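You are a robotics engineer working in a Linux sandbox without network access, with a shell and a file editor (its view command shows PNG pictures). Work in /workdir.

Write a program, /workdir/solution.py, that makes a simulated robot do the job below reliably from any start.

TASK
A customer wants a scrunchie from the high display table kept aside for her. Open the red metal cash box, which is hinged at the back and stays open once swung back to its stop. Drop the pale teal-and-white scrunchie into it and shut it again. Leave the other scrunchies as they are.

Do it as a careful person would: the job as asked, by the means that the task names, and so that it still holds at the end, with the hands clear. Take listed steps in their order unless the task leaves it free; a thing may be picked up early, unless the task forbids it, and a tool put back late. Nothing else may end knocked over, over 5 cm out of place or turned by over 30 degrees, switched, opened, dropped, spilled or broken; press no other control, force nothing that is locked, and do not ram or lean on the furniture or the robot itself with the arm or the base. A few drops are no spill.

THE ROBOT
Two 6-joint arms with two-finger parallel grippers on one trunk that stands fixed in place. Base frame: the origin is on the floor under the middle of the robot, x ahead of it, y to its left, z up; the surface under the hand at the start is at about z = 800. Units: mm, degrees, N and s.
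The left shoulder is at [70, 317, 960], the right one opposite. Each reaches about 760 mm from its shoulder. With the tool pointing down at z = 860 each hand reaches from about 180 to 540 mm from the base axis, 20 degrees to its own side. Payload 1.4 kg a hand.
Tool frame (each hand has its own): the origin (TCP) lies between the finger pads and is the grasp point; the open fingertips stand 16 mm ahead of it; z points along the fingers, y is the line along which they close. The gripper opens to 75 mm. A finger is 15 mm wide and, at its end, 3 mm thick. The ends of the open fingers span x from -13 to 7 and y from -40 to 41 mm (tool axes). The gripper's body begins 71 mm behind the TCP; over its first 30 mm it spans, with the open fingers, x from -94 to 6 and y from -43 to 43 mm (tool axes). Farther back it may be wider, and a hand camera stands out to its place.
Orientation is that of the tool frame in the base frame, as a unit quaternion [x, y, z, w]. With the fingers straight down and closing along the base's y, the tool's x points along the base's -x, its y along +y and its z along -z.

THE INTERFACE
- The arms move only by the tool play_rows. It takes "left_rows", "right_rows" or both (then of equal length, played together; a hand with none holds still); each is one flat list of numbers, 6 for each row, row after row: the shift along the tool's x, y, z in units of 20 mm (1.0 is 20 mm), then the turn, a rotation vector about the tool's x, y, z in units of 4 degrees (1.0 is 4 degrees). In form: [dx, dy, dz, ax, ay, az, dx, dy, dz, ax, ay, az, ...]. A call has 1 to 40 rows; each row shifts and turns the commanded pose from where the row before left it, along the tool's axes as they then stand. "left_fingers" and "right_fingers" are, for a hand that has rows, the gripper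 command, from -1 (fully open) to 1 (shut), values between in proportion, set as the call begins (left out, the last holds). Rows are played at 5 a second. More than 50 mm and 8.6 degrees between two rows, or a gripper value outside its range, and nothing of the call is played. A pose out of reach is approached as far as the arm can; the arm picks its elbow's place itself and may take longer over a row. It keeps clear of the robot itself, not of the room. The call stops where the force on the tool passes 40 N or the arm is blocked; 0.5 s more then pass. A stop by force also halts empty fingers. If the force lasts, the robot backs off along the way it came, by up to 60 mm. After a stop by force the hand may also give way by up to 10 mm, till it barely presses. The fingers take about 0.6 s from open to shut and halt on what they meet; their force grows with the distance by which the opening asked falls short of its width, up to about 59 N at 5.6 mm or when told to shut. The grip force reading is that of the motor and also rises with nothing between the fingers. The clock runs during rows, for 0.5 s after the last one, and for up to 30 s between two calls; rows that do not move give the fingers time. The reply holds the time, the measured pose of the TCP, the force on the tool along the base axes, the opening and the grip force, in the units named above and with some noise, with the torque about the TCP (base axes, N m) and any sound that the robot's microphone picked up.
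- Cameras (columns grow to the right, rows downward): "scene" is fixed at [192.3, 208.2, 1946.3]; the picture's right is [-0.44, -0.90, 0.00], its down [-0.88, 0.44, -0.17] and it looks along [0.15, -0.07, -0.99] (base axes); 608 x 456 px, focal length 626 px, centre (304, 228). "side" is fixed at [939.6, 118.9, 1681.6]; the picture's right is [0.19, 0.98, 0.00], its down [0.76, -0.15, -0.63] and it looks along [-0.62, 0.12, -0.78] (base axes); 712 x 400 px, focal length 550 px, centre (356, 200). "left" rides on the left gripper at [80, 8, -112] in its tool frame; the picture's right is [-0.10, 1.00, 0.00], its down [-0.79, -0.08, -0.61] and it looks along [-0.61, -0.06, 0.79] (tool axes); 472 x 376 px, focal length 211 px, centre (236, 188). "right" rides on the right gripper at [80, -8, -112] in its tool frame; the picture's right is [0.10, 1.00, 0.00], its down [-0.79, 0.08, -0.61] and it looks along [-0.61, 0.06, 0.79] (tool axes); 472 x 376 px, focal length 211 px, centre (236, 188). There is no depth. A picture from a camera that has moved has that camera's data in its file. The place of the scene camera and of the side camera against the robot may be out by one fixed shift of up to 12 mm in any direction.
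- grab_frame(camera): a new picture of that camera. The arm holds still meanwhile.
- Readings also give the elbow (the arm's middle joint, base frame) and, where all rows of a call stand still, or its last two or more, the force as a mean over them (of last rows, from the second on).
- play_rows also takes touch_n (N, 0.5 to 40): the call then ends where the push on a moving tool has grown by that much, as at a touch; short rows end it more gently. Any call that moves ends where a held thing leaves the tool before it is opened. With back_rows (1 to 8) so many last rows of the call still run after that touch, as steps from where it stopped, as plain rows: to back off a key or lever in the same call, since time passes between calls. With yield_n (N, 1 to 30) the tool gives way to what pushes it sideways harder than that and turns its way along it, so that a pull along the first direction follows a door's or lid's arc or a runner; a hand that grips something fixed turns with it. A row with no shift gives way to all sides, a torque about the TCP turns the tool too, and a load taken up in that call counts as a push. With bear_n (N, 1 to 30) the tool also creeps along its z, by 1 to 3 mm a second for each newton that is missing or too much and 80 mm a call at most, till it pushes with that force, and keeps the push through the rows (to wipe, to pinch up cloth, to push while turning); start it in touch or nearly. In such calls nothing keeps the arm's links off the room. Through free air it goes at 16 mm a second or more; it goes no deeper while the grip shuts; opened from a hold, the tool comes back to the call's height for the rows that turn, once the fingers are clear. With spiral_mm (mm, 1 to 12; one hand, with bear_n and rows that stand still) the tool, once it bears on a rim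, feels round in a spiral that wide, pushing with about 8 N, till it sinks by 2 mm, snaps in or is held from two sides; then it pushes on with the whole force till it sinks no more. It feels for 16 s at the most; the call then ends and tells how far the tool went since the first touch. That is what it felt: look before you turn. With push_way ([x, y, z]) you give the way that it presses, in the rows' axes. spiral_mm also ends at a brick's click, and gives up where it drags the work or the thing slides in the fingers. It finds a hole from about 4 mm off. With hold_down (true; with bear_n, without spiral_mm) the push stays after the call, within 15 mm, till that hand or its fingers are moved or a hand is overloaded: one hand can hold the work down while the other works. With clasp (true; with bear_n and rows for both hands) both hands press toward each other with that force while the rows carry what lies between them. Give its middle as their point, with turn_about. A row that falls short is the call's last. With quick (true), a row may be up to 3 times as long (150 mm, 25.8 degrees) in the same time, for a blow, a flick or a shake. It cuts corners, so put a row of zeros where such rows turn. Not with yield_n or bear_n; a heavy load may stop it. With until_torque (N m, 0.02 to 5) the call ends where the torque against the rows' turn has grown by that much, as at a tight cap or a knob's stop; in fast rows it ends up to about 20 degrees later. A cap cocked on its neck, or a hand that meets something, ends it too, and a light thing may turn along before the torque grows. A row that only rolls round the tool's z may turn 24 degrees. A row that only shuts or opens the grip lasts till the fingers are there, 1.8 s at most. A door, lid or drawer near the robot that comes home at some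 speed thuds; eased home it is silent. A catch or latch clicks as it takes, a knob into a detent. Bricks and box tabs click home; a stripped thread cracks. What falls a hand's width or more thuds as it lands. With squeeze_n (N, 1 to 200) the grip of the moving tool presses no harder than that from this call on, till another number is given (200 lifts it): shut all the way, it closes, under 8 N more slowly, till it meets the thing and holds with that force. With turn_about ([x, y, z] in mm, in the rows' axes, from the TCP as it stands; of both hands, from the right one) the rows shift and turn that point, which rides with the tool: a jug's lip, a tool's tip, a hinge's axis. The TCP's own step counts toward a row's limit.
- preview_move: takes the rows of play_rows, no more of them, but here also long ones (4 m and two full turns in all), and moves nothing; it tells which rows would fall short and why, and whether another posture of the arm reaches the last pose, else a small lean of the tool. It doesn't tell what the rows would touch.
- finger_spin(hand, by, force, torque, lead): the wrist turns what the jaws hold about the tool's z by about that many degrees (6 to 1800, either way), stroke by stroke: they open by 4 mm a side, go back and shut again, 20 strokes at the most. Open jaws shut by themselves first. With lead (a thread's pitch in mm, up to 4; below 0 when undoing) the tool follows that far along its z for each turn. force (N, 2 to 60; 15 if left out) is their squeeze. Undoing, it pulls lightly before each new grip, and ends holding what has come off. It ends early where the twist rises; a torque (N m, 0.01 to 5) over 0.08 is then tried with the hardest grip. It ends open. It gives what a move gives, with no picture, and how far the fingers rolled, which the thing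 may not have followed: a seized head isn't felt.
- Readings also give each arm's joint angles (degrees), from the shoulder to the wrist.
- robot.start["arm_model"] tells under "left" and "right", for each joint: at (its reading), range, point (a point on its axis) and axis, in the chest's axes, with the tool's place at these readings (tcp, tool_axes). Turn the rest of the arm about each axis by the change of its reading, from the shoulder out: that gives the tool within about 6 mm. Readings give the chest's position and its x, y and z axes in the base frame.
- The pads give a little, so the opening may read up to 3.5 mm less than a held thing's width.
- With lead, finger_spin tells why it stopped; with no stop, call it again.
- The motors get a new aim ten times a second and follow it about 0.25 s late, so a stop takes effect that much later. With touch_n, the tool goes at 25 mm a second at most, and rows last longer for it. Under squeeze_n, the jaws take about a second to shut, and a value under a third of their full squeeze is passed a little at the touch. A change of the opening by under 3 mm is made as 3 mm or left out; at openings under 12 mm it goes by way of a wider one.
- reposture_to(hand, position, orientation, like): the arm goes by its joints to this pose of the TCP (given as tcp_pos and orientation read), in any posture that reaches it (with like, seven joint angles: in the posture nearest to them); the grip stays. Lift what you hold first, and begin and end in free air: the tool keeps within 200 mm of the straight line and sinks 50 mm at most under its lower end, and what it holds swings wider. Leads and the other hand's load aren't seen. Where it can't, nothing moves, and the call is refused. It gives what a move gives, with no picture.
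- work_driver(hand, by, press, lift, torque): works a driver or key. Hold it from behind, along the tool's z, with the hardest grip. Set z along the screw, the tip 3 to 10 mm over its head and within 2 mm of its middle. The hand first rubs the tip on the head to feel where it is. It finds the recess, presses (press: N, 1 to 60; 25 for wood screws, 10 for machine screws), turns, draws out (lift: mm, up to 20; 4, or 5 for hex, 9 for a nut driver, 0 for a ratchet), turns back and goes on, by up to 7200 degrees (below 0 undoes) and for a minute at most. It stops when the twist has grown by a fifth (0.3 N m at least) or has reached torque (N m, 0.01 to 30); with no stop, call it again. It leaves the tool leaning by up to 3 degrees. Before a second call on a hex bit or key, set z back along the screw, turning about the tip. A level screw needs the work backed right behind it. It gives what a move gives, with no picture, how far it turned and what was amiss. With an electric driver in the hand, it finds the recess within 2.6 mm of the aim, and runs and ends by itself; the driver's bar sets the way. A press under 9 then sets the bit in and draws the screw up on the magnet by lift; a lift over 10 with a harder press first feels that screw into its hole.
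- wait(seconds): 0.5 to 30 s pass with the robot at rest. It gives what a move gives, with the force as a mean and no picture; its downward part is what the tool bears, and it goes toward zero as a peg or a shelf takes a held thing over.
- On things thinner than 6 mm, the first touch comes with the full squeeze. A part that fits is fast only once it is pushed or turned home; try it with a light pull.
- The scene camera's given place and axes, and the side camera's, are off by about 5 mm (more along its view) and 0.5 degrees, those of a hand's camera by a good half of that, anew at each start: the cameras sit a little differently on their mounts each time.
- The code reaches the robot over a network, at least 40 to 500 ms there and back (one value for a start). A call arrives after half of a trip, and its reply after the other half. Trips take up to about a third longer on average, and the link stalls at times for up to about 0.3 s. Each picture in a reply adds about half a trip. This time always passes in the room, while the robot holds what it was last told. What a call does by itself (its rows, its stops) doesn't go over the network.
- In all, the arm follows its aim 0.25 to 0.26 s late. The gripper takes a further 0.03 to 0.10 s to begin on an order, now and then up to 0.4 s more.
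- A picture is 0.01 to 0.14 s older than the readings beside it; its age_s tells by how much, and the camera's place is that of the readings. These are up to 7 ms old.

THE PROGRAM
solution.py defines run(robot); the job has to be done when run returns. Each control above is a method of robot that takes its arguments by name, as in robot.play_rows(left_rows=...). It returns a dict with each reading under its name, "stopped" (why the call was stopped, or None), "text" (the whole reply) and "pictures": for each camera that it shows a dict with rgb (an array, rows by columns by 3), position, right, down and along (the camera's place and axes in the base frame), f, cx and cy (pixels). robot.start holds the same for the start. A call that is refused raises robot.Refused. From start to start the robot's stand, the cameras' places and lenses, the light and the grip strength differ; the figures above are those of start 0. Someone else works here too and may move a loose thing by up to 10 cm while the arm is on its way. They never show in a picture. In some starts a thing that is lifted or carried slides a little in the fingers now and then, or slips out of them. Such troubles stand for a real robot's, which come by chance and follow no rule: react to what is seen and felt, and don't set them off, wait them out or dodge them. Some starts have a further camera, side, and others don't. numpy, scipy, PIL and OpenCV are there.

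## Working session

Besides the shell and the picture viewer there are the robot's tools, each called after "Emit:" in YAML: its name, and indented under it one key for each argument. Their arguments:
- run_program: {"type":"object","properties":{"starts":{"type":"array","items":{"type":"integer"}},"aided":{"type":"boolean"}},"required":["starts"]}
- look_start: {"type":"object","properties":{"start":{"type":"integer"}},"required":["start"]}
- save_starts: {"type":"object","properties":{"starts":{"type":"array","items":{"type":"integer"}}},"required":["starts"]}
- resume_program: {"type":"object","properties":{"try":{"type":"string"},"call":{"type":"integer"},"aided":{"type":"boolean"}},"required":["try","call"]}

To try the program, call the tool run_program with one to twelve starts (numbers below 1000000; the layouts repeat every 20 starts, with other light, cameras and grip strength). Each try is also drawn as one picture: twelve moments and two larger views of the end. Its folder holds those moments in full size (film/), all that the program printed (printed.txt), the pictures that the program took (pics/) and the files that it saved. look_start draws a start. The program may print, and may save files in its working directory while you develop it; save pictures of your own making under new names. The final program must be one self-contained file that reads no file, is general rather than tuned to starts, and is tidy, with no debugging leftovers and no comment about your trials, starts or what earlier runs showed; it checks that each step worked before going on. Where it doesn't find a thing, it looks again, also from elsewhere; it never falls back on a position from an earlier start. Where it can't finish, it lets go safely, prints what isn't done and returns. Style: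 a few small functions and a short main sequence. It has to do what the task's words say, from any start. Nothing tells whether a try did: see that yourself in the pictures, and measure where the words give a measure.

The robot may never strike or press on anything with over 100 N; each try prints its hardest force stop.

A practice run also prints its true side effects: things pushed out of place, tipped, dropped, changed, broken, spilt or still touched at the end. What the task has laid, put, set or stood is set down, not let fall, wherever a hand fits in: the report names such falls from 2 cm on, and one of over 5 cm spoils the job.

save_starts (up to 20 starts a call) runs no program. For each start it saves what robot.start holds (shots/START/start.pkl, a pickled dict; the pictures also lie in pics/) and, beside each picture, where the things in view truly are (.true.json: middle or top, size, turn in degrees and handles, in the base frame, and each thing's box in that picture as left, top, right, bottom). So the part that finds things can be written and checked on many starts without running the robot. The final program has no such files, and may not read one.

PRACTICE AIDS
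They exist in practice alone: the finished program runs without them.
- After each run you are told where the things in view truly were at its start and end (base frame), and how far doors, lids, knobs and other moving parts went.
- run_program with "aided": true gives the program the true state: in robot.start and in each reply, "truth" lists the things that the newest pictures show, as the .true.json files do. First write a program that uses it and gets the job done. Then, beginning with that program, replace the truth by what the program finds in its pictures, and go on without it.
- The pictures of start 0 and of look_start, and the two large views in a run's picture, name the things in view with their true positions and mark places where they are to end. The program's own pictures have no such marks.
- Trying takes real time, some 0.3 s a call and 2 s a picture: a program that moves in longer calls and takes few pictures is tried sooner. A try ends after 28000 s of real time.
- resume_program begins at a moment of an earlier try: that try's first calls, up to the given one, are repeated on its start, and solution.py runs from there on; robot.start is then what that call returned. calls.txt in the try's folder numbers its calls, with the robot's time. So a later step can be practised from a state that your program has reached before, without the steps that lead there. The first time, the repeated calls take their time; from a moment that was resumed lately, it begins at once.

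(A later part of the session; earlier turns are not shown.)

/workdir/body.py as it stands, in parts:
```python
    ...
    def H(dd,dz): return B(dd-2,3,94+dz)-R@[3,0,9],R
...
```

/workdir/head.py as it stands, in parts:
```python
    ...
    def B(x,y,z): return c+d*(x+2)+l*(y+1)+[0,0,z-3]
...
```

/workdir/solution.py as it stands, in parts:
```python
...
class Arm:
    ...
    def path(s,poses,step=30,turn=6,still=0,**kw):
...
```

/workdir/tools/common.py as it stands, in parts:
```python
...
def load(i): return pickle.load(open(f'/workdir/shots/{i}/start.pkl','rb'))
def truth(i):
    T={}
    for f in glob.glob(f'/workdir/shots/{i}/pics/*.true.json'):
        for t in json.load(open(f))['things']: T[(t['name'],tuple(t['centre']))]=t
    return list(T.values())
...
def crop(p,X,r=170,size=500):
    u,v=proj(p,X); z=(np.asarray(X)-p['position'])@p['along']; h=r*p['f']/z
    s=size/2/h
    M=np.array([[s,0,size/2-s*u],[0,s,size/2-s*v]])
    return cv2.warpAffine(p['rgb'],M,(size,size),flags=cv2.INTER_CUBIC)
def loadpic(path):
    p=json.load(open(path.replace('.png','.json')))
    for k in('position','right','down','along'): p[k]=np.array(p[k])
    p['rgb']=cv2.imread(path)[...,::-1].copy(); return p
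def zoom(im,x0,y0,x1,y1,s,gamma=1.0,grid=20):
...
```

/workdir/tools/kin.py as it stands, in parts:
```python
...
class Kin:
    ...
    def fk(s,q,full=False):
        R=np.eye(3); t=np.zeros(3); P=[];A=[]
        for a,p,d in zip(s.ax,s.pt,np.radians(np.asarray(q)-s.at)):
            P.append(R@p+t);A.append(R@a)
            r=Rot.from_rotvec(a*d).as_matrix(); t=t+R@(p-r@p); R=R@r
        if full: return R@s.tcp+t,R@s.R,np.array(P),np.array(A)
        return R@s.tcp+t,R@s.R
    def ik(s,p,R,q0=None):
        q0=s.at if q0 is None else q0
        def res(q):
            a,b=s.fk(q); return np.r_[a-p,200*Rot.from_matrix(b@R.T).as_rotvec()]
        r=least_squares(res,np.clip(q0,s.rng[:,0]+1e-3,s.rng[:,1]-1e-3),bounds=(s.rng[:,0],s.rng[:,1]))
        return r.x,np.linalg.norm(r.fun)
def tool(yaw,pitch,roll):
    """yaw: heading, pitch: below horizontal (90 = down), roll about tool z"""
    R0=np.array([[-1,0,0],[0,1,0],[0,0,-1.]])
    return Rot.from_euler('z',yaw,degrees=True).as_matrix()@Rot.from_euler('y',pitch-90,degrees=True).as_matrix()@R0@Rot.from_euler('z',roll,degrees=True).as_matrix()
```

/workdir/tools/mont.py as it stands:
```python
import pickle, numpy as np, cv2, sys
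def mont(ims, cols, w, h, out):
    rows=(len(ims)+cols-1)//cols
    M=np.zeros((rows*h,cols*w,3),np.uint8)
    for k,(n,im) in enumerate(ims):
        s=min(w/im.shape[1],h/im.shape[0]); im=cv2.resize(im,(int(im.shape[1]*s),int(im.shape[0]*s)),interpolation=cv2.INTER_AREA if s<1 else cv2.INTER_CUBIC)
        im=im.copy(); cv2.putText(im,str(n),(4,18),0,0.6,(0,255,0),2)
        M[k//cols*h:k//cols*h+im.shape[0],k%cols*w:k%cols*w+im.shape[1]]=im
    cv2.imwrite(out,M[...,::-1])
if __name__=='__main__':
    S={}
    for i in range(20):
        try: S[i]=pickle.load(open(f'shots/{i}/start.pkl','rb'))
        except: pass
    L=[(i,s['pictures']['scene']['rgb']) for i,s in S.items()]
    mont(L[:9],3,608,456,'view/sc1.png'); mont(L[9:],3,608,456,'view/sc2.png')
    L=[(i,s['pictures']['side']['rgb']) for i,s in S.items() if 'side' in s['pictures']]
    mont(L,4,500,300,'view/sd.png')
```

View /workdir/view/a.png

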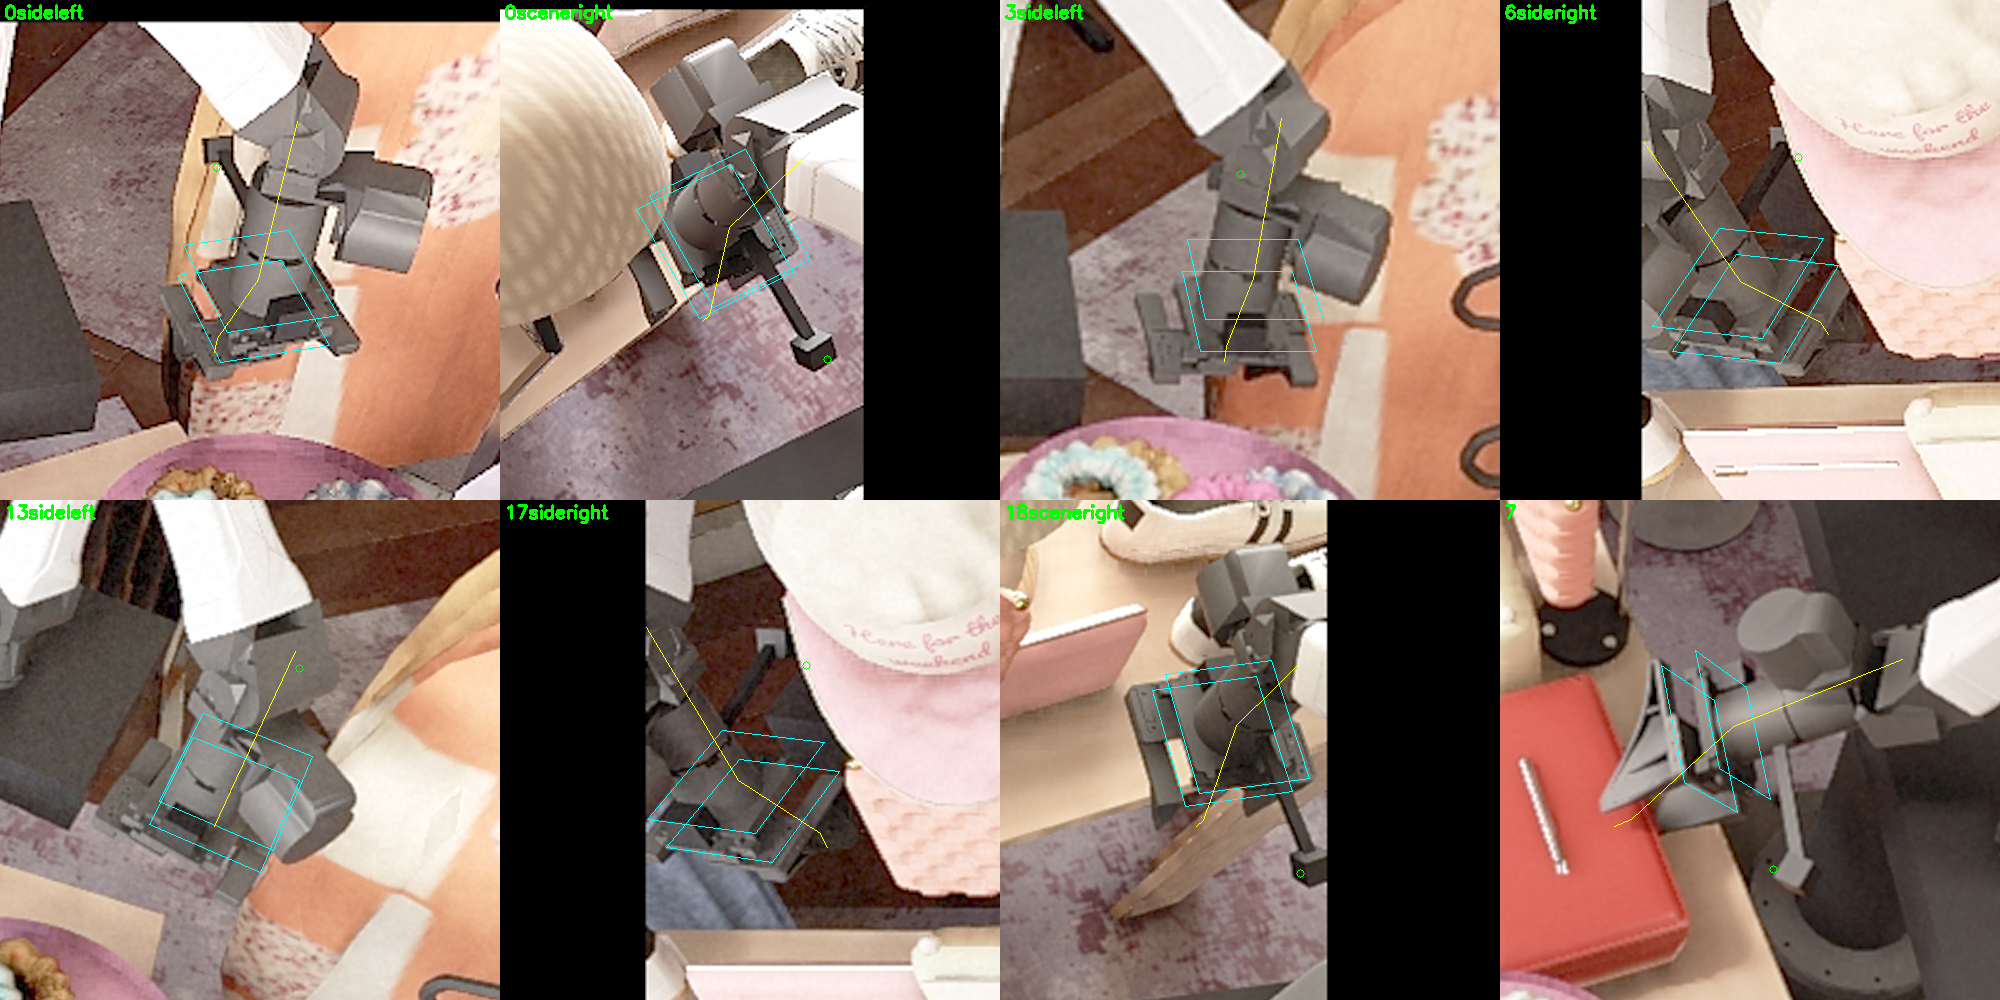

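```bash
cd /workdir/tools && cat > coll.py <<'E'
from common import *
from kin import *
from scipy.spatial import cKDTree
np.set_printoptions(precision=0,suppress=True,linewidth=200)
st=load(0); Rb=Rot.from_euler('z',11,degrees=True).as_matrix()
K={h:Kin(st,h) for h in('left','right')}
def cap(a,b,r,n=None):
    a,b=np.array(a,float),np.array(b,float); n=n or max(2,int(np.linalg.norm(b-a)/max(r/2,5)))
    return np.c_[np.linspace(a,b,n),np.full(n,r)]
def handpts(w,h):
    P=[]
    for z,x0,x1,t in((0,-16,7,4),(-15,-27,7,7),(-36,-41,7,15),(-53,-65,7,23),(-68,-88,7,30)):
        for s in(1,-1):
            for y in (w/2+2,w/2+t-2): P.append(cap((x0+2,s*y,z),(x1-2,s*y,z),2))
    for y in(-35,-12,12,35): P.append(cap((-86,y,-79),(-2,y,-79),8))
    P+=[cap((-44,0,-110),(-44,0,-180),31),cap((-14,0,-122),(80,0,-122),6),np.array([[86,8 if h=='left' else -8,-120,16]])]
    return np.vstack(P)
def arm(h,p,R,w,q0=None):
    k=K[h]; q,e=k.ik(p,R,q0)
    if e>1: return None,q
    _,_,P,A=k.fk(q,True); H=handpts(w,h); H[:,:3]=H[:,:3]@R.T+p
    J5=p+R@[-44,0,-190]; W=p+R@[-44,0,-240]
    W=P[3]+A[3]*((J5-P[3])@A[3]); E=P[2]+A[2]*((W-P[2])@A[2]); up=A[4]*np.sign(A[4]@np.cross(A[3],J5-W)*SG[h])
    return np.vstack([H,cap(J5,J5+up*70,33),cap(W-A[3]*15,W+A[3]*15,36),cap(W,E,35)]),q
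SG={'left':1,'right':1}
for h in K:
    k=K[h]; p,R=np.array(st[h+'_tcp_pos']),tool(0,90,0); _,q=arm(h,p,R,75); _,_,P,A=k.fk(q,True); J5=p+R@[-44,0,-190]; W=P[3]+A[3]*((J5-P[3])@A[3])
    out=np.r_[(p-P[0])[:2],0]; up=A[4]*np.sign(A[4]@np.cross(A[3],J5-W)); SG[h]=np.sign(up@out)
def boxd(X,lo,hi): return np.linalg.norm(np.maximum(np.maximum(np.array(lo)-X[:,:3],X[:,:3]-hi),0),axis=1)-X[:,3]
def clear(X,c):
    Y=X.copy(); Y[:,:3]=(X[:,:3]-c)@Rb
    return dict(pole=boxd(Y,(-158,-224,0),(-146,-212,470)).min(),bag=boxd(Y,(-85,-323,175),(-44,-122,370)).min(),hb=boxd(Y,(-47,-313,0),(18,-127,160)).min(),
      plat=boxd(X,(-200,-450,700),(160,450,PLAT)).min(),table=boxd(Y,(-160,-600,-40),(300,400,0)).min(),hat=boxd(Y,(-170,-330,440),(60,-130,560)).min())
def between(A,B): return (np.linalg.norm(A[:,None,:3]-B[None,:,:3],axis=2)-A[:,None,3]-B[None,:,3]).min()
PLAT=880
if __name__=='__main__':
    res={}
    for c in((386,172,800),(457,243,800)):
        c=np.array(c,float); R=tool(11,52,0); LA,q=arm('left',c+Rb@[-83,0,57]-R@[-2,0,16],R,66); print(q,{k:round(v) for k,v in clear(LA,c).items()})
        for l in(-20,-45,-70,-95):
          for hd in(10,20,30,40):
            q=None
            for ph in(25,32,40,50):
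              for roll in(-90,-45,0,45,90):
                R=tool(11+hd,ph,roll); A,q=arm('right',c+Rb@[-80,l,20]-R@[3,0,16],R,0,q)
                key=(l,hd,ph,roll)
                if A is None: res.setdefault(key,[]).append(dict(ik=-99)); q=None; continue
                d=clear(A,c); d['left']=between(A,LA); d['table']+=15
                Y=A.copy(); Y[:,:3]=(A[:,:3]-c)@Rb; d['lid']=boxd(Y,(-83,-125,50),(83,125,82)).min()+20
                res.setdefault(key,[]).append(d)
    sc=sorted(((min(min(d.values()) for d in v),k,v) for k,v in res.items()),key=lambda t:-t[0])
    for s,k,v in sc[:22]: print(round(s),k,{n:round(min(d[n] for d in v)) for n in v[0]})
E
time python3 coll.py
```

```text
[ 44.  -8. 142.  22. 120.  48.] {'pole': 127, 'bag': 56, 'hb': 69, 'plat': 14, 'table': 63, 'hat': 150}
[ 20.  -4. 141.  10. 109.  26.] {'pole': 149, 'bag': 59, 'hb': 69, 'plat': 54, 'table': 63, 'hat': 152}
22 (-95, 30, 25, 0) {'pole': 32, 'bag': 31, 'hb': 45, 'plat': 35, 'table': 38, 'hat': 128, 'left': 22, 'lid': 26}
14 (-95, 40, 40, -90) {'pole': 14, 'bag': 48, 'hb': 40, 'plat': 28, 'table': 42, 'hat': 133, 'left': 18, 'lid': 31}
14 (-95, 30, 32, 0) {'pole': 31, 'bag': 22, 'hb': 36, 'plat': 35, 'table': 40, 'hat': 129, 'left': 14, 'lid': 22}
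14 (-70, 40, 32, -90) {'pole': 19, 'bag': 65, 'hb': 49, 'plat': 14, 'table': 40, 'hat': 131, 'left': 19, 'lid': 35}
14 (-70, 20, 40, 90) {'pole': 19, 'bag': 60, 'hb': 42, 'plat': 16, 'table': 42, 'hat': 127, 'left': 14, 'lid': 27}
12 (-95, 20, 25, 0) {'pole': 47, 'bag': 37, 'hb': 46, 'plat': 18, 'table': 38, 'hat': 138, 'left': 12, 'lid': 26}
10 (-45, 30, 40, 90) {'pole': 15, 'bag': 42, 'hb': 24, 'plat': 13, 'table': 42, 'hat': 117, 'left': 10, 'lid': 18}
10 (-70, 40, 25, 0) {'pole': 27, 'bag': 28, 'hb': 40, 'plat': 51, 'table': 35, 'hat': 119, 'left': 10, 'lid': 24}
9 (-70, 20, 50, 90) {'pole': 9, 'bag': 30, 'hb': 27, 'plat': 38, 'table': 44, 'hat': 119, 'left': 9, 'lid': 22}
9 (-45, 40, 32, -90) {'pole': 31, 'bag': 65, 'hb': 49, 'plat': 11, 'table': 40, 'hat': 134, 'left': 9, 'lid': 35}
7 (-95, 40, 25, 0) {'pole': 7, 'bag': 28, 'hb': 40, 'plat': 56, 'table': 35, 'hat': 118, 'left': 32, 'lid': 24}
7 (-95, 40, 32, 0) {'pole': 7, 'bag': 21, 'hb': 28, 'plat': 56, 'table': 40, 'hat': 121, 'left': 22, 'lid': 21}
7 (-70, 30, 40, 90) {'pole': 7, 'bag': 41, 'hb': 24, 'plat': 16, 'table': 42, 'hat': 116, 'left': 33, 'lid': 21}
6 (-95, 20, 32, 0) {'pole': 45, 'bag': 25, 'hb': 44, 'plat': 17, 'table': 40, 'hat': 136, 'left': 6, 'lid': 24}
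5 (-95, 20, 50, 90) {'pole': 5, 'bag': 29, 'hb': 27, 'plat': 42, 'table': 44, 'hat': 120, 'left': 31, 'lid': 22}
5 (-70, 40, 40, -90) {'pole': 30, 'bag': 48, 'hb': 40, 'plat': 24, 'table': 42, 'hat': 134, 'left': 5, 'lid': 31}
5 (-95, 10, 32, 90) {'pole': 5, 'bag': 77, 'hb': 42, 'plat': 9, 'table': 40, 'hat': 134, 'left': 22, 'lid': 36}
5 (-95, 10, 40, 90) {'pole': 5, 'bag': 65, 'hb': 41, 'plat': 24, 'table': 42, 'hat': 135, 'left': 21, 'lid': 32}
5 (-45, 40, 32, 45) {'pole': 5, 'bag': 32, 'hb': 15, 'plat': 5, 'table': 39, 'hat': 111, 'left': 12, 'lid': 18}
4 (-95, 30, 40, -90) {'pole': 4, 'bag': 57, 'hb': 46, 'plat': 27, 'table': 42, 'hat': 140, 'left': 9, 'lid': 33}
4 (-45, 40, 25, 45) {'pole': 12, 'bag': 32, 'hb': 22, 'plat': 4, 'table': 37, 'hat': 106, 'left': 20, 'lid': 18}
4 (-70, 10, 32, 90) {'pole': 29, 'bag': 77, 'hb': 55, 'plat': 4, 'table': 40, 'hat': 137, 'left': 6, 'lid': 36}
real	0m35.419s
user	0m33.345s
sys	0m2.154s
```

```bash
cd /workdir && python3 - <<'E'
import sys; sys.path.insert(0,'tools')
from common import *
for i in range(20):
    try: s=load(i)
    except: continue
    print(i,s['right_tcp_pos'],end='; ')
E
cat > lib0.py <<'E'
import numpy as np, pickle, time
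from scipy.spatial.transform import Rotation as Rot
from scipy.optimize import least_squares
np.set_printoptions(precision=1,suppress=True,linewidth=200)
VERBOSE=False; LOG=[]
E
sed -n '4,$p' tools/kin.py >> lib0.py && cat >> lib0.py <<'E'
class Arm:
    last=None
    def __init__(s,robot,h):
        s.r=robot; s.h=h; Arm.last=robot.start; s.p,s.R=s.meas(); s.k=Kin(robot.start,h); s.x=np.zeros(9)
    def get(s,k): return Arm.last[s.h+'_'+k]
    def meas(s): return np.array(s.get('tcp_pos'),float),Rot.from_quat(s.get('orientation')).as_matrix()
    def q(s): return np.array(s.get('joint angles'))[s.k.idx]
    def err(s,q):
        p,R=s.k.fk(q); p2,R2=s.k.fk(q+s.x[:6]); return p2-p+s.x[6:],R2@R.T
    def true(s):
        p,R=s.meas(); e,E=s.err(s.q()); return p+e,E@R
    def cmd(s,p,R):
        e,E=s.err(s.k.ik(p,R,s.q())[0]-s.x[:6]); return p-e,E.T@R
    def count(s,P,Q,step,turn): return max(1,int(np.ceil(max(np.linalg.norm(P-s.p)/step,np.degrees(Rot.from_matrix(s.R.T@Q).magnitude())/turn))))
    def rows(s,P,Q,n):
        rv=Rot.from_matrix(s.R.T@Q).as_rotvec(); dp=(P-s.p)/n; dR=Rot.from_rotvec(rv/n).as_matrix(); R=s.R; rows=[]
        for i in range(n): rows.append(np.r_[R.T@dp/20,np.degrees(rv)/n/4]); R=R@dR
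        s.p,s.R=np.array(P,float),R
        return rows
    def go(s,p,R,**kw): return play([{s:s.cmd(np.array(p,float),R)}],**kw)
    def raw(s,p,R,**kw): return play([{s:(np.array(p,float),R)}],**kw)
def play(steps,step=30,turn=6,still=0,**kw):
    rows={a:[] for a in steps[0]}
    for st in steps:
        n=max(a.count(*st[a],step,turn) for a in st)
        for a in st: rows[a]+=a.rows(*st[a],n)
    for a in rows: rows[a]+=[np.zeros(6)]*still
    for i in range(0,len(rows[a]),40):
        r=Arm.last=a.r.play_rows(**{b.h+'_rows':[float(x) for x in np.ravel(rows[b][i:i+40])] for b in rows},**kw)
        short=[x for x in r['text'].split('\n') if 'out of reach' in x]
        if r['stopped'] or short: break
    for b in rows:
        r[b.h+'_cmd']=(b.p,b.R)
        if VERBOSE: print(b.h,'err',b.meas()[0]-b.p,'F',np.array(r.get(b.h+'_mean force',b.get('ft_force'))),'w',b.get('width'),b.get('finger_force'))
        if r['stopped'] or short: print('STOP',r['stopped'],short); b.p,b.R=b.meas()
    for x in r['text'].split('\n'):
        if 'sound' in x or 'heard' in x or 'thud' in x or 'click' in x: print('   ',x)
    LOG.append(r); return r
E
cat > head.py <<'E'
def setup(robot):
    global L,Rt,B,show,Rb,inbox,save,pic
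    L,Rt=Arm(robot,'left'),Arm(robot,'right')
    L.x=np.array([-0.8,-0.3,0.3,-1.9,-2.7,0.5,-6.4,4.8,0.8])
    b=[t for t in robot.start['truth'] if t['name']=='cash box'][0]
    c=np.array(b['centre']);c[2]=800
    Rb=Rot.from_euler('z',11,degrees=True).as_matrix()
    def B(x,y,z): return c+Rb@[x,y,z]
    def inbox(a,pt=(3,0,16)):
        p,R=a.true(); return Rb.T@(p+R@pt-c)
    def pic(cam): r=robot.grab_frame(camera=cam); LOG.append(r); return r
    def show(cams=('left','side')):
        for cam in cams: r=pic(cam)
        T={t['name']:t for t in r['truth']}; b=T.get('cash box'); F=lambda a:Rb.T@np.array(Arm.last.get(a.h+'_mean force',a.get('ft_force')))
        print('L',inbox(L),F(L),L.get('width'),'R',inbox(Rt),F(Rt),'box',b and (Rb.T@(b['centre']-c),b['yaw']+79,b['tilt']),T.get('cash box lid',{}).get('now'))
    def save(): pickle.dump([robot.start]+LOG,open('log.pkl','wb'))
E
cat > body.py <<'E'
def run(robot):
    setup(robot)
    R=tool(11,50,0)
    def H(back): return B(-82.5,0,57)-R@[-2,0,16+back],R
    L.go([210,470,1050],tool(10,80,0))
    L.go(*H(110)); L.go(*H(30),still=2); show(('left',))
    L.go(*H(8),step=5,still=2); show(('left',))
    L.go(*H(-6),step=4,still=2); show(('left',))
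    L.raw(L.p,L.R,still=4,left_fingers=1); show(('left',))
    S=tool(31,40,90)
    def G(back): return B(-79,-70,22)-S@[3,0,16+back],S
    Rt.go([230,-290,1000],tool(10,80,0),right_fingers=1)
    Rt.go([230,-170,1000],tool(40,60,45))
    Rt.go(B(-200,-120,130),tool(40,45,90)); show(('right','side'))
    Rt.go(*G(50),still=2); Rt.go(*G(0),step=6,still=2); show(('right','side'))
    save()
E
cat lib0.py head.py body.py > solution.py; cd tools; cat > pathchk.py <<'E'
from coll import *
from scipy.spatial.transform import Slerp
def chk(h,way,c,w,other=None):
    q=None
    for (p0,R0),(p1,R1) in zip(way,way[1:]):
        best={}
        for t in np.linspace(0,1,9):
            A,q=arm(h,np.array(p0)*(1-t)+np.array(p1)*t,Slerp([0,1],Rot.from_matrix([R0,R1]))(t).as_matrix(),w,q)
            if A is None: best['ik']=-1; continue
            d=clear(A,c)
            if other is not None: d['other']=between(A,other)
            for k in d: best[k]=min(best.get(k,999),round(d[k]))
        print(best,q)
if __name__=='__main__':
  for c in((386,172,800),(457,243,800)):
    c=np.array(c,float); B=lambda *v:c+Rb@v; R=tool(11,50,0); LA,_=arm('left',B(-83,0,57)-R@[-2,0,16],R,66); S=tool(31,40,90)
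    G=lambda back:(B(-79,-70,22)-S@[3,0,16+back],S)
    chk('right',[([306,-300,884],tool(0,90,0)),([230,-290,1000],tool(10,80,0)),([230,-170,1000],tool(40,60,45)),(B(-200,-120,130),tool(40,45,90)),G(50),G(0)],c,0,LA)
E
python3 pathchk.py
```

```text
0 [306.2, -300.0, 884.3]; 1 [395.8, -299.5, 884.4]; 2 [306.5, -300.5, 884.6]; 3 [306.8, -300.3, 884.6]; 4 [394.0, -301.0, 884.6]; 5 [306.1, -298.0, 884.6]; 6 [306.1, -299.3, 884.4]; 7 [398.2, -302.3, 884.7]; 8 [306.2, -300.0, 884.6]; 9 [306.2, -299.1, 884.2]; 10 [397.8, -300.2, 884.5]; 11 [307.2, -300.2, 884.6]; 12 [397.4, -302.3, 884.6]; 13 [305.4, -299.9, 884.4]; 14 [400.1, -299.9, 889.0]; 16 [307.1, -300.6, 884.6]; 17 [308.9, -299.9, 884.9]; 18 [306.3, -299.9, 884.6]; 19 [307.0, -298.8, 884.5]; {'pole': 158, 'bag': 87, 'hb': 113, 'plat': 118, 'table': 82, 'hat': 61, 'other': 298} [  4. -22. 117.  75.  89.  -6.]
{'pole': 87, 'bag': 77, 'hb': 163, 'plat': 132, 'table': 205, 'hat': 14, 'other': 219} [ 25. -33. 127.  57.  83.  32.]
{'pole': 15, 'bag': 77, 'hb': 139, 'plat': 66, 'table': 131, 'hat': 14, 'other': 77} [ 66. -15. 145.   8. 108. 109.]
{'pole': 5, 'bag': 49, 'hb': 74, 'plat': 36, 'table': 61, 'hat': 128, 'other': 28} [ 63.  12. 142. -20. 114. 112.]
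{'pole': 9, 'bag': 48, 'hb': 41, 'plat': 18, 'table': 29, 'hat': 127, 'other': 12} [ 59.  24. 136. -27. 111. 109.]
{'pole': 234, 'bag': 172, 'hb': 199, 'plat': 118, 'table': 112, 'hat': 146, 'other': 391} [  4. -22. 117.  75.  89.  -6.]
{'pole': 172, 'bag': 169, 'hb': 250, 'plat': 132, 'table': 240, 'hat': 109, 'other': 326} [ 25. -33. 127.  57.  83.  32.]
{'pole': 20, 'bag': 93, 'hb': 139, 'plat': 95, 'table': 131, 'hat': 87, 'other': 77} [ 60.   6. 126.   4. 104. 104.]
{'pole': 5, 'bag': 49, 'hb': 74, 'plat': 68, 'table': 61, 'hat': 125, 'other': 28} [ 58.  28. 118. -13. 110. 108.]
{'pole': 9, 'bag': 48, 'hb': 41, 'plat': 68, 'table': 29, 'hat': 168, 'other': 12} [ 56.  39. 109. -15. 109. 106.]
```

```bash
cd /workdir && python3 - <<'E'
s=open('body.py').read()
s=s.replace("S=tool(31,40,90)","S=tool(36,28,0)").replace("B(-79,-70,22)","B(-79,-92,24)").replace("Rt.go([230,-170,1000],tool(40,60,45))","Rt.go([230,-170,1000],tool(40,55,0))").replace("B(-200,-120,130),tool(40,45,90)","B(-170,-135,110),tool(40,35,0)")
open('body.py','w').write(s)
s=open('tools/pathchk.py').read()
s=s.replace("S=tool(31,40,90)","S=tool(36,28,0)").replace("B(-79,-70,22)","B(-79,-92,24)").replace("tool(40,60,45)","tool(40,55,0)").replace("B(-200,-120,130),tool(40,45,90)","B(-170,-135,110),tool(40,35,0)")
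open('tools/pathchk.py','w').write(s)
E
cat lib0.py head.py body.py > solution.py; cd tools; python3 pathchk.py
```

```text
{'pole': 158, 'bag': 87, 'hb': 113, 'plat': 118, 'table': 82, 'hat': 61, 'other': 298} [  4. -22. 117.  75.  89.  -6.]
{'pole': 60, 'bag': 86, 'hb': 165, 'plat': 132, 'table': 204, 'hat': 13, 'other': 184} [ 36. -36. 129.  52.  88.  -3.]
{'pole': 4, 'bag': 73, 'hb': 113, 'plat': 12, 'table': 105, 'hat': 30, 'other': 51} [ 67.  -8. 144.  -8. 112.  16.]
{'pole': 30, 'bag': 50, 'hb': 76, 'plat': -16, 'table': 51, 'hat': 125, 'other': 46} [ 66.  12. 146. -37. 116.  15.]
{'pole': 32, 'bag': 25, 'hb': 46, 'plat': -10, 'table': 28, 'hat': 135, 'other': 13} [ 62.  24. 138. -41. 112.  13.]
{'pole': 234, 'bag': 172, 'hb': 199, 'plat': 118, 'table': 112, 'hat': 146, 'other': 391} [  4. -22. 117.  75.  89.  -6.]
{'pole': 160, 'bag': 179, 'hb': 250, 'plat': 132, 'table': 242, 'hat': 110, 'other': 290} [ 36. -36. 129.  52.  88.  -3.]
{'pole': 16, 'bag': 73, 'hb': 113, 'plat': 40, 'table': 105, 'hat': 105, 'other': 68} [ 61.  12. 123.  -8. 107.  12.]
{'pole': 30, 'bag': 50, 'hb': 76, 'plat': 39, 'table': 51, 'hat': 123, 'other': 46} [ 60.  27. 123. -30. 111.  12.]
{'pole': 32, 'bag': 25, 'hb': 46, 'plat': 61, 'table': 28, 'hat': 173, 'other': 13} [ 58.  38. 112. -30. 109.  11.]
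```

Emit:
run_program:
  starts: [12]
  aided: true

```text
start 12: the program ran to its end; ended at 27 s after 19 calls; force stops 0; side effects: float box is still touched; float box lid is still touched; picture: runs/013_start12/film.png
truly, at the start (base frame, mm): scrunchie middle [497.0, 473.0, 971.0], turned -10.0 degrees; cash box middle [457.0, 243.0, 826.0], turned -79.0 degrees; shoe riser middle [515.0, -407.0, 828.0], turned 100.0 degrees; sneaker middle [516.0, -412.0, 904.0], turned 94.0 degrees; zip pouch middle [503.0, -165.0, 857.0], turned 100.0 degrees; sneaker middle [656.0, -400.0, 848.0], turned 92.0 degrees; scrunchie middle [458.0, 502.0, 943.0], turned -110.0 degrees; sweater on a hanger middle [156.0, 942.0, 941.0], turned 86.0 degrees; scrunchie middle [489.0, 601.0, 943.0], turned -160.0 degrees; sweater on a hanger middle [111.0, 945.0, 941.0], turned 86.0 degrees; quilted handbag middle [484.0, 25.0, 880.0], turned 100.0 degrees; visor middle [689.0, -121.0, 836.0], turned 96.0 degrees; woven shoulder bag middle [436.0, 11.0, 1072.0], turned 100.0 degrees; pedestal tray middle [521.0, 534.0, 873.0], turned 100.0 degrees; scrunchie middle [526.0, 563.0, 971.0], turned -60.0 degrees; buckle sandal middle [766.0, -423.0, 834.0], turned 112.0 degrees
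truly, at the end (base frame, mm): scrunchie middle [497.0, 473.0, 971.0], turned -10.0 degrees; cash box middle [460.0, 244.0, 827.0], turned -79.0 degrees; cash box lid middle [458.0, 243.0, 876.0], turned to -0.0 degrees (shut 0.0, open 105.0); quilted handbag middle [484.0, 25.0, 880.0], turned 100.0 degrees; woven shoulder bag middle [436.0, 11.0, 1072.0], turned 100.0 degrees; scrunchie middle [458.0, 502.0, 943.0], turned -110.0 degrees; zip pouch middle [503.0, -165.0, 857.0], turned 100.0 degrees; scrunchie middle [558.0, 469.0, 943.0], turned 100.0 degrees; pedestal tray middle [521.0, 534.0, 873.0], turned 100.0 degrees; visor middle [689.0, -121.0, 836.0], turned 96.0 degrees; scrunchie middle [526.0, 563.0, 971.0], turned -60.0 degrees; scrunchie middle [489.0, 601.0, 943.0], turned -160.0 degrees; sunglasses middle [633.0, 490.0, 826.0], turned 82.0 degrees; scrunchie middle [585.0, 565.0, 943.0], turned 150.0 degrees; folded silk scarf middle [818.0, 84.0, 744.0], turned 100.0 degrees
truly, parts that move: cash box lid turns from 0 (shut) to 105 (open) degrees: -0 at the start, -0 to -0 on the way, -0 at the end
L [-103.6   -1.3   82.1] [-0.5 -1.   2.2] 75.1 R [-165.5 -523.6   68.6] [ 0.2  0.  -0.2] box (array([ 0.,  0., 26.]), 0.0, 0) -0.0
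L [-91.7  -1.8  63.4] [-0.7 -1.2  2.3] 75.1 R [-165.5 -523.5   68.6] [-0.2  0.2  0.1] box (array([ 0.,  0., 26.]), 0.0, 0) -0.0
L [-90.1  -1.5  60.7] [-13.7   1.3  14.9] 74.8 R [-165.5 -523.5   68.6] [ 0.3 -0.   0.1] box (array([ 0.,  0., 27.]), 0.0, 0) -0.0
L [-87.5  -2.1  61.3] [-12.    2.   13.7] 0.0 R [-165.5 -523.5   68.6] [-0.1 -0.   0.1] box (array([ 3.1,  0.4, 27. ]), 0.0, 0) -0.0
L [-87.4  -2.1  61.3] [-11.2   2.5  13.5] 0.0 R [-162.9 -135.    96. ] [-3.4 -4.2  0.7] box (array([ 3.1,  0.4, 27. ]), 0.0, 0) -0.0
L [-87.1  -2.2  61.4] [-10.6   1.9  12.8] 0.0 R [-81.9 -91.2  25.5] [-4.7 -3.8  1.5] box (array([ 3.1,  0.4, 27. ]), 0.0, 0) -0.0
```

```bash
cd /workdir/tools && cat > pm.py <<'E'
from common import *
from mont import mont
import sys
run=glob.glob(f'/workdir/runs/{sys.argv[1]}*')[0]; cams=sys.argv[2].split(','); a,b=int(sys.argv[3]),int(sys.argv[4])
box=[int(v) for v in sys.argv[5].split(',')] if len(sys.argv)>5 else (86,40,386,300)
cols=int(sys.argv[6]) if len(sys.argv)>6 else 4
c=np.array([t for t in truth(int(run.split('start')[1])%20) if t['name']=='cash box'][0]['centre'])
F=[f for f in sorted(glob.glob(run+'/pics/*.png')) if f[-4:]=='.png' and f.split('_')[-1][:-4] in cams and '/000_' not in f][a:b]
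W=480; H=int(W*(box[3]-box[1])/(box[2]-box[0]))
L=[(f.split('/')[-1][:-4],zoom(loadpic(f)['rgb'],*box,W/(box[2]-box[0]),.65,0) if 'left' in f or 'right' in f else crop(loadpic(f),c+[-40,0,90],230,W)[(W-min(H,W))//2:][:H]) for f in F]
mont(L,cols,W,H,'../view/a.png')
E
python3 pm.py 013 left,right,side 0 8
```

```text
(no output)
```

View /workdir/view/a.png

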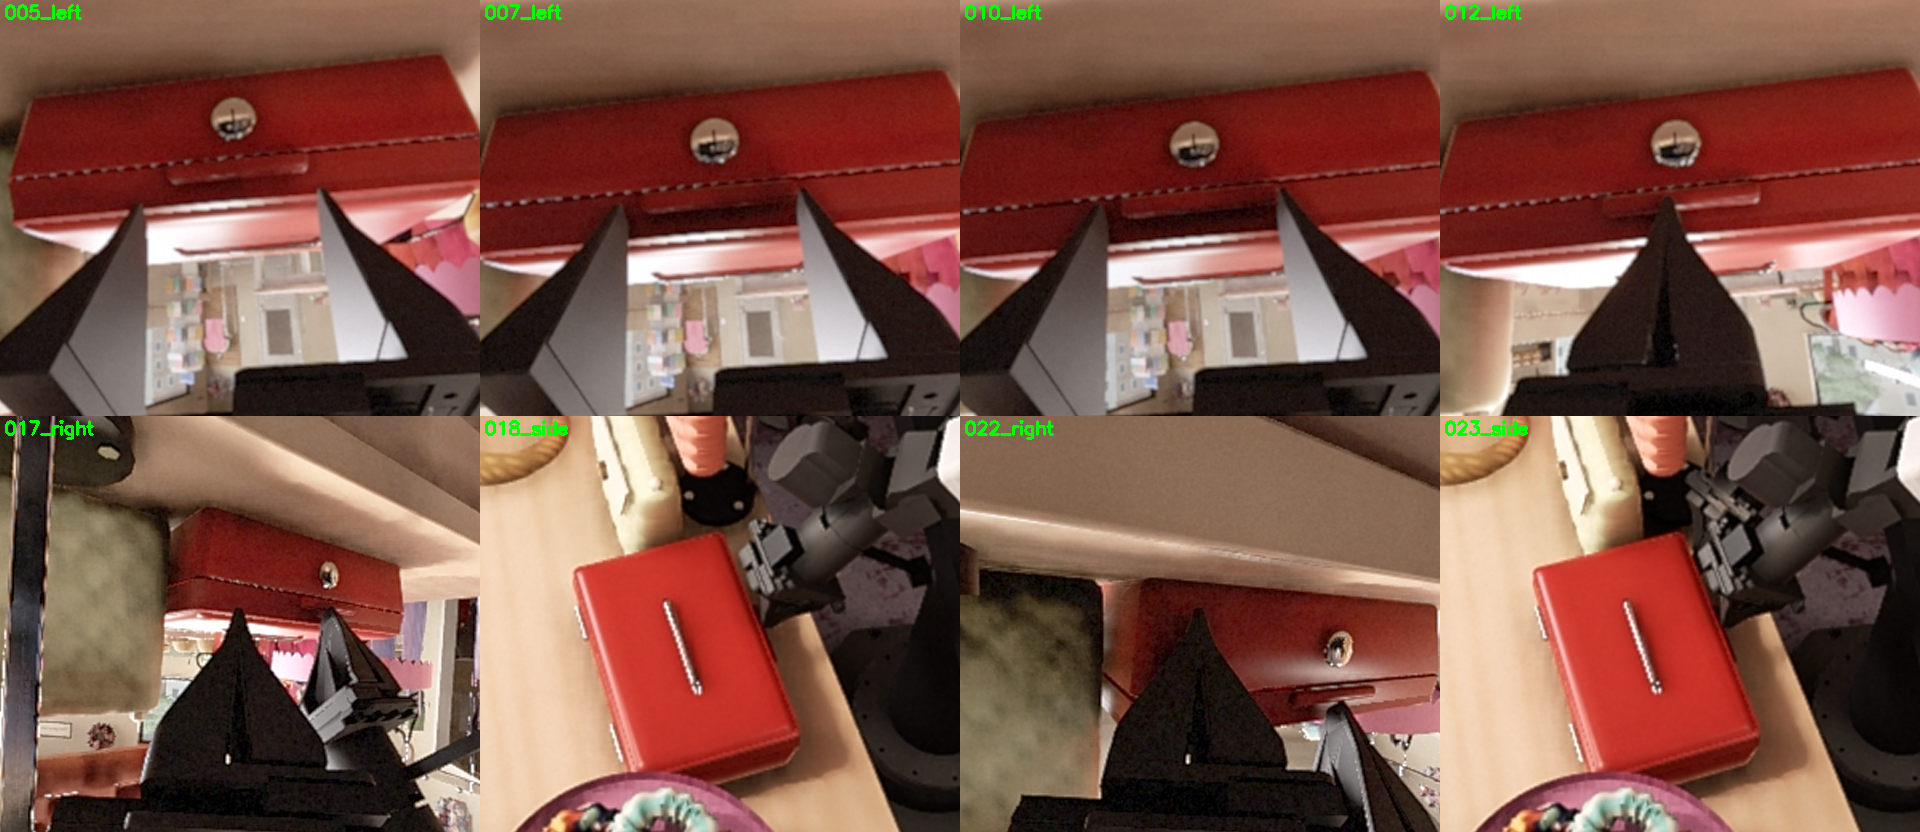

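```bash
cd /workdir && cat > body.py <<'E'
def run(robot):
    setup(robot)
    R=tool(11,50,0)
    def H(back): return B(-82.5,4,54)-R@[-2,0,16+back],R
    S=tool(36,28,0)
    def G(back): return B(-79,-92,24)-S@[3,0,16+back],S
    L.go([210,470,1050],tool(10,80,0))
    L.go(*H(110)); L.go(*H(30),still=2)
    Rt.go([230,-290,1000],tool(10,80,0),right_fingers=1)
    Rt.go([230,-170,1000],tool(40,55,0))
    Rt.go(B(-170,-135,110),tool(40,35,0))
    Rt.go(*G(50),still=2); Rt.go(*G(8),step=6,still=2)
    L.go(*H(8),step=5,still=2); show(('left',))
    L.go(*H(-4),step=4,still=2); show(('left',))
    L.raw(L.p,L.R,still=4,left_fingers=1); show(('left',))
    Rt.go(*G(-2),step=4,still=2); show(('right',))
    pl,pr=L.p.copy(),Rt.p.copy()
    for k in range(1,9):
        play([{L:(pl+Rb@[-4.5,0,5]*k,L.R),Rt:(pr+Rb@[3.5,-1,-1.5]*k,Rt.R)}],step=3,still=2); show(('left',))
    save()
E
cat lib0.py head.py body.py > solution.py
```

```text
(no output)
```

Emit:
run_program:
  starts: [12]
  aided: true

```text
start 12: the program ran to its end; ended at 41 s after 32 calls; force stops 0; side effects: float box lid was changed; float box lid is still touched; float box is still touched; picture: runs/014_start12/film.png
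truly, at the start (base frame, mm): scrunchie middle [497.0, 473.0, 971.0], turned -10.0 degrees; cash box middle [457.0, 243.0, 826.0], turned -79.0 degrees; shoe riser middle [515.0, -407.0, 828.0], turned 100.0 degrees; sneaker middle [516.0, -412.0, 904.0], turned 94.0 degrees; zip pouch middle [503.0, -165.0, 857.0], turned 100.0 degrees; sneaker middle [656.0, -400.0, 848.0], turned 92.0 degrees; scrunchie middle [458.0, 502.0, 943.0], turned -110.0 degrees; sweater on a hanger middle [156.0, 942.0, 941.0], turned 86.0 degrees; scrunchie middle [489.0, 601.0, 943.0], turned -160.0 degrees; sweater on a hanger middle [111.0, 945.0, 941.0], turned 86.0 degrees; quilted handbag middle [484.0, 25.0, 880.0], turned 100.0 degrees; visor middle [689.0, -121.0, 836.0], turned 96.0 degrees; woven shoulder bag middle [436.0, 11.0, 1072.0], turned 100.0 degrees; pedestal tray middle [521.0, 534.0, 873.0], turned 100.0 degrees; scrunchie middle [526.0, 563.0, 971.0], turned -60.0 degrees; buckle sandal middle [766.0, -423.0, 834.0], turned 112.0 degrees
truly, at the end (base frame, mm): scrunchie middle [497.0, 473.0, 971.0], turned -10.0 degrees; cash box middle [435.0, 259.0, 833.0], turned -72.0 degrees; cash box lid middle [440.0, 263.0, 898.0], turned to 9.9 degrees (shut 0.0, open 105.0); quilted handbag middle [484.0, 25.0, 880.0], turned 100.0 degrees; woven shoulder bag middle [436.0, 11.0, 1072.0], turned 100.0 degrees; scrunchie middle [458.0, 502.0, 943.0], turned -110.0 degrees; scrunchie middle [558.0, 469.0, 943.0], turned 100.0 degrees; zip pouch middle [503.0, -165.0, 857.0], turned 100.0 degrees; pedestal tray middle [521.0, 534.0, 873.0], turned 100.0 degrees; scrunchie middle [526.0, 563.0, 971.0], turned -60.0 degrees; visor middle [689.0, -121.0, 836.0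], turned 96.0 degrees; scrunchie middle [489.0, 601.0, 943.0], turned -160.0 degrees; scrunchie middle [585.0, 565.0, 943.0], turned 150.0 degrees; sunglasses middle [633.0, 490.0, 826.0], turned 82.0 degrees; folded silk scarf middle [818.0, 84.0, 744.0], turned 100.0 degrees
truly, parts that move: cash box lid turns from 0 (shut) to 105 (open) degrees: -0 at the start, -0 to 9.9 on the way, 9.9 at the end
L [-91.6   2.7  60. ] [-1.4 -0.5  2.1] 75.1 R [-87.2 -95.6  31.3] [-2.7 -2.3  1.6] box (array([ 0.,  0., 26.]), 0.0, 0) -0.0
L [-90.2   4.9  47.8] [-2.2 -1.3  3.6] 75.1 R [-87.  -95.6  31.3] [-2.7 -2.5  1.5] box (array([ 0.,  0., 27.]), 0.0, 0) -0.0
L [-90.1   3.1  47.8] [-2.  -1.4  2.9] 69.9 R [-86.9 -95.6  31.4] [-2.8 -2.3  1.5] box (array([ 0.2,  1. , 27. ]), 0.0, 0) -0.0
L [-90.1   3.1  47.8] [-2.2 -2.4  2.7] 69.9 R [-84.6 -90.2  22.3] [-5.6 -3.6  1.5] box (array([ 0.2,  1. , 27. ]), 0.0, 0) -0.0
L [-90.7   2.8  47.9] [ 4.4 -3.3 -2.9] 69.9 R [-84.3 -88.9  18.7] [-4.7 -1.7  1.3] box (array([ 0.2,  1. , 27. ]), 0.0, 0) -0.0
L [-93.2   3.4  49.3] [ 8.6 -3.1 -7.2] 69.9 R [-85.4 -88.6  14.2] [-6.8 -3.2  1.9] box (array([-2.6,  2.5, 27. ]), 0.0, 0) 0.1
L [-96.    6.1  54.2] [ 7.4 -1.2 -9. ] 69.9 R [-86.6 -83.9  13.8] [-9.7 -4.   3.2] box (array([-5.7,  7.2, 29. ]), 1.0, 2) 0.1
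L [-98.1   7.8  58.8] [  9.3  -1.8 -10.1] 69.9 R [-87.3 -80.1  13.8] [-10.   -3.6   3.4] box (array([-8.9, 11.9, 31. ]), 3.0, 4) 0.1
L [-100.5    8.8   62.5] [ 11.7  -2.  -12. ] 69.9 R [-86.4 -79.7  13.6] [-12.6  -4.8   5.4] box (array([-12.2,  15.6,  33. ]), 4.0, 5) 0.2
L [-100.4    9.8   75.5] [ 6.5  2.2 -6.3] 69.9 R [-86.2 -79.4  13.3] [-15.5  -6.5   7.7] box (array([-14.,  17.,  33.]), 5.0, 4) 5.1
L [-101.7   10.2   81.7] [ 7.9  2.8 -7.2] 69.7 R [-85.7 -79.5  13.1] [-18.   -7.7  10.5] box (array([-16.8,  18.5,  33. ]), 6.0, 4) 7.5
L [-103.2   10.8   87.6] [ 8.2  2.9 -7.6] 69.7 R [-85.4 -79.7  12.8] [-21.1 -10.1  12.7] box (array([-18.5,  19.9,  33. ]), 7.0, 3) 9.9
```

```bash
cd /workdir/tools && python3 pm.py 014 left,right 1 13 40,20,430,300 && cat > stiff.py <<'E'
from common import *
from kin import *
import sys
np.set_printoptions(precision=2,suppress=True,linewidth=200)
D=[]
for run in sys.argv[1:]:
  G=pickle.load(open(glob.glob(f'../runs/{run}*/log.pkl')[0],'rb'))
  for h in('left','right'):
    k=Kin(G[0],h)
    for r in G[1:]:
        if h+'_cmd' not in r or h+'_mean force' not in r: continue
        q=np.array(r[h+'_joint angles'])[k.idx]; p,R,P,A=k.fk(q,True); J=np.r_[np.cross(A,p-P).T/1000,A.T]
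        pc,Rc=r[h+'_cmd']; Rm=Rot.from_quat(r[h+'_orientation']).as_matrix()
        dq=np.linalg.solve(J,np.r_[(pc-r[h+'_tcp_pos'])/1000,Rot.from_matrix(Rc@Rm.T).as_rotvec()])
        tau=-J.T@np.r_[r[h+'_mean force'],r[h+'_moment']]; D.append(np.r_[np.degrees(dq),tau])
D=np.array(D)
for j in range(6):
    a=np.polyfit(np.radians(D[:,j]),D[:,6+j],1); print(j,'K',a,'res',np.std(np.polyval(a,np.radians(D[:,j]))-D[:,6+j]).round(2),'range',D[:,j].min(),D[:,j].max())
print(D[:6])
E
python3 stiff.py 014 013
```

```text
0 K [75.68  0.11] res 0.3 range -3.0141210549679873 1.4628931455832526
1 K [64.07 -0.15] res 0.38 range -2.350954639651586 2.95087350185124
2 K [88.59 -0.07] res 0.56 range -1.4455612092749264 0.9389659753616599
3 K [14.47 -0.09] res 0.37 range -4.1497211555262155 4.425046048276039
4 K [10.18 -0.04] res 0.11 range -3.4363137932563217 3.265567745313245
5 K [10.55  0.04] res 0.06 range -3.626809343793117 0.22518678095034694
[[-0.01  0.31  0.42 -0.43  0.06 -0.07 -0.15  0.07 -0.11 -0.18  0.02 -0.03]
 [-0.3   0.45  0.35 -0.68 -0.24 -0.4  -0.28  0.49  0.3  -0.03  0.05 -0.03]
 [-0.35  0.65  0.13 -2.11  0.11 -0.56 -0.54  0.8   0.55 -0.02  0.11 -0.08]
 [-0.34  0.54  0.29 -2.13  0.58 -0.67 -0.42  0.64  0.42 -0.05 -0.01 -0.12]
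 [ 0.06 -0.93  0.22 -0.33  0.79 -0.16 -0.22 -0.67  0.74  0.54  0.17 -0.08]
 [ 0.44 -1.6  -0.33  1.31  1.    0.23  0.18 -1.37  0.85  1.07  0.18 -0.02]]
```

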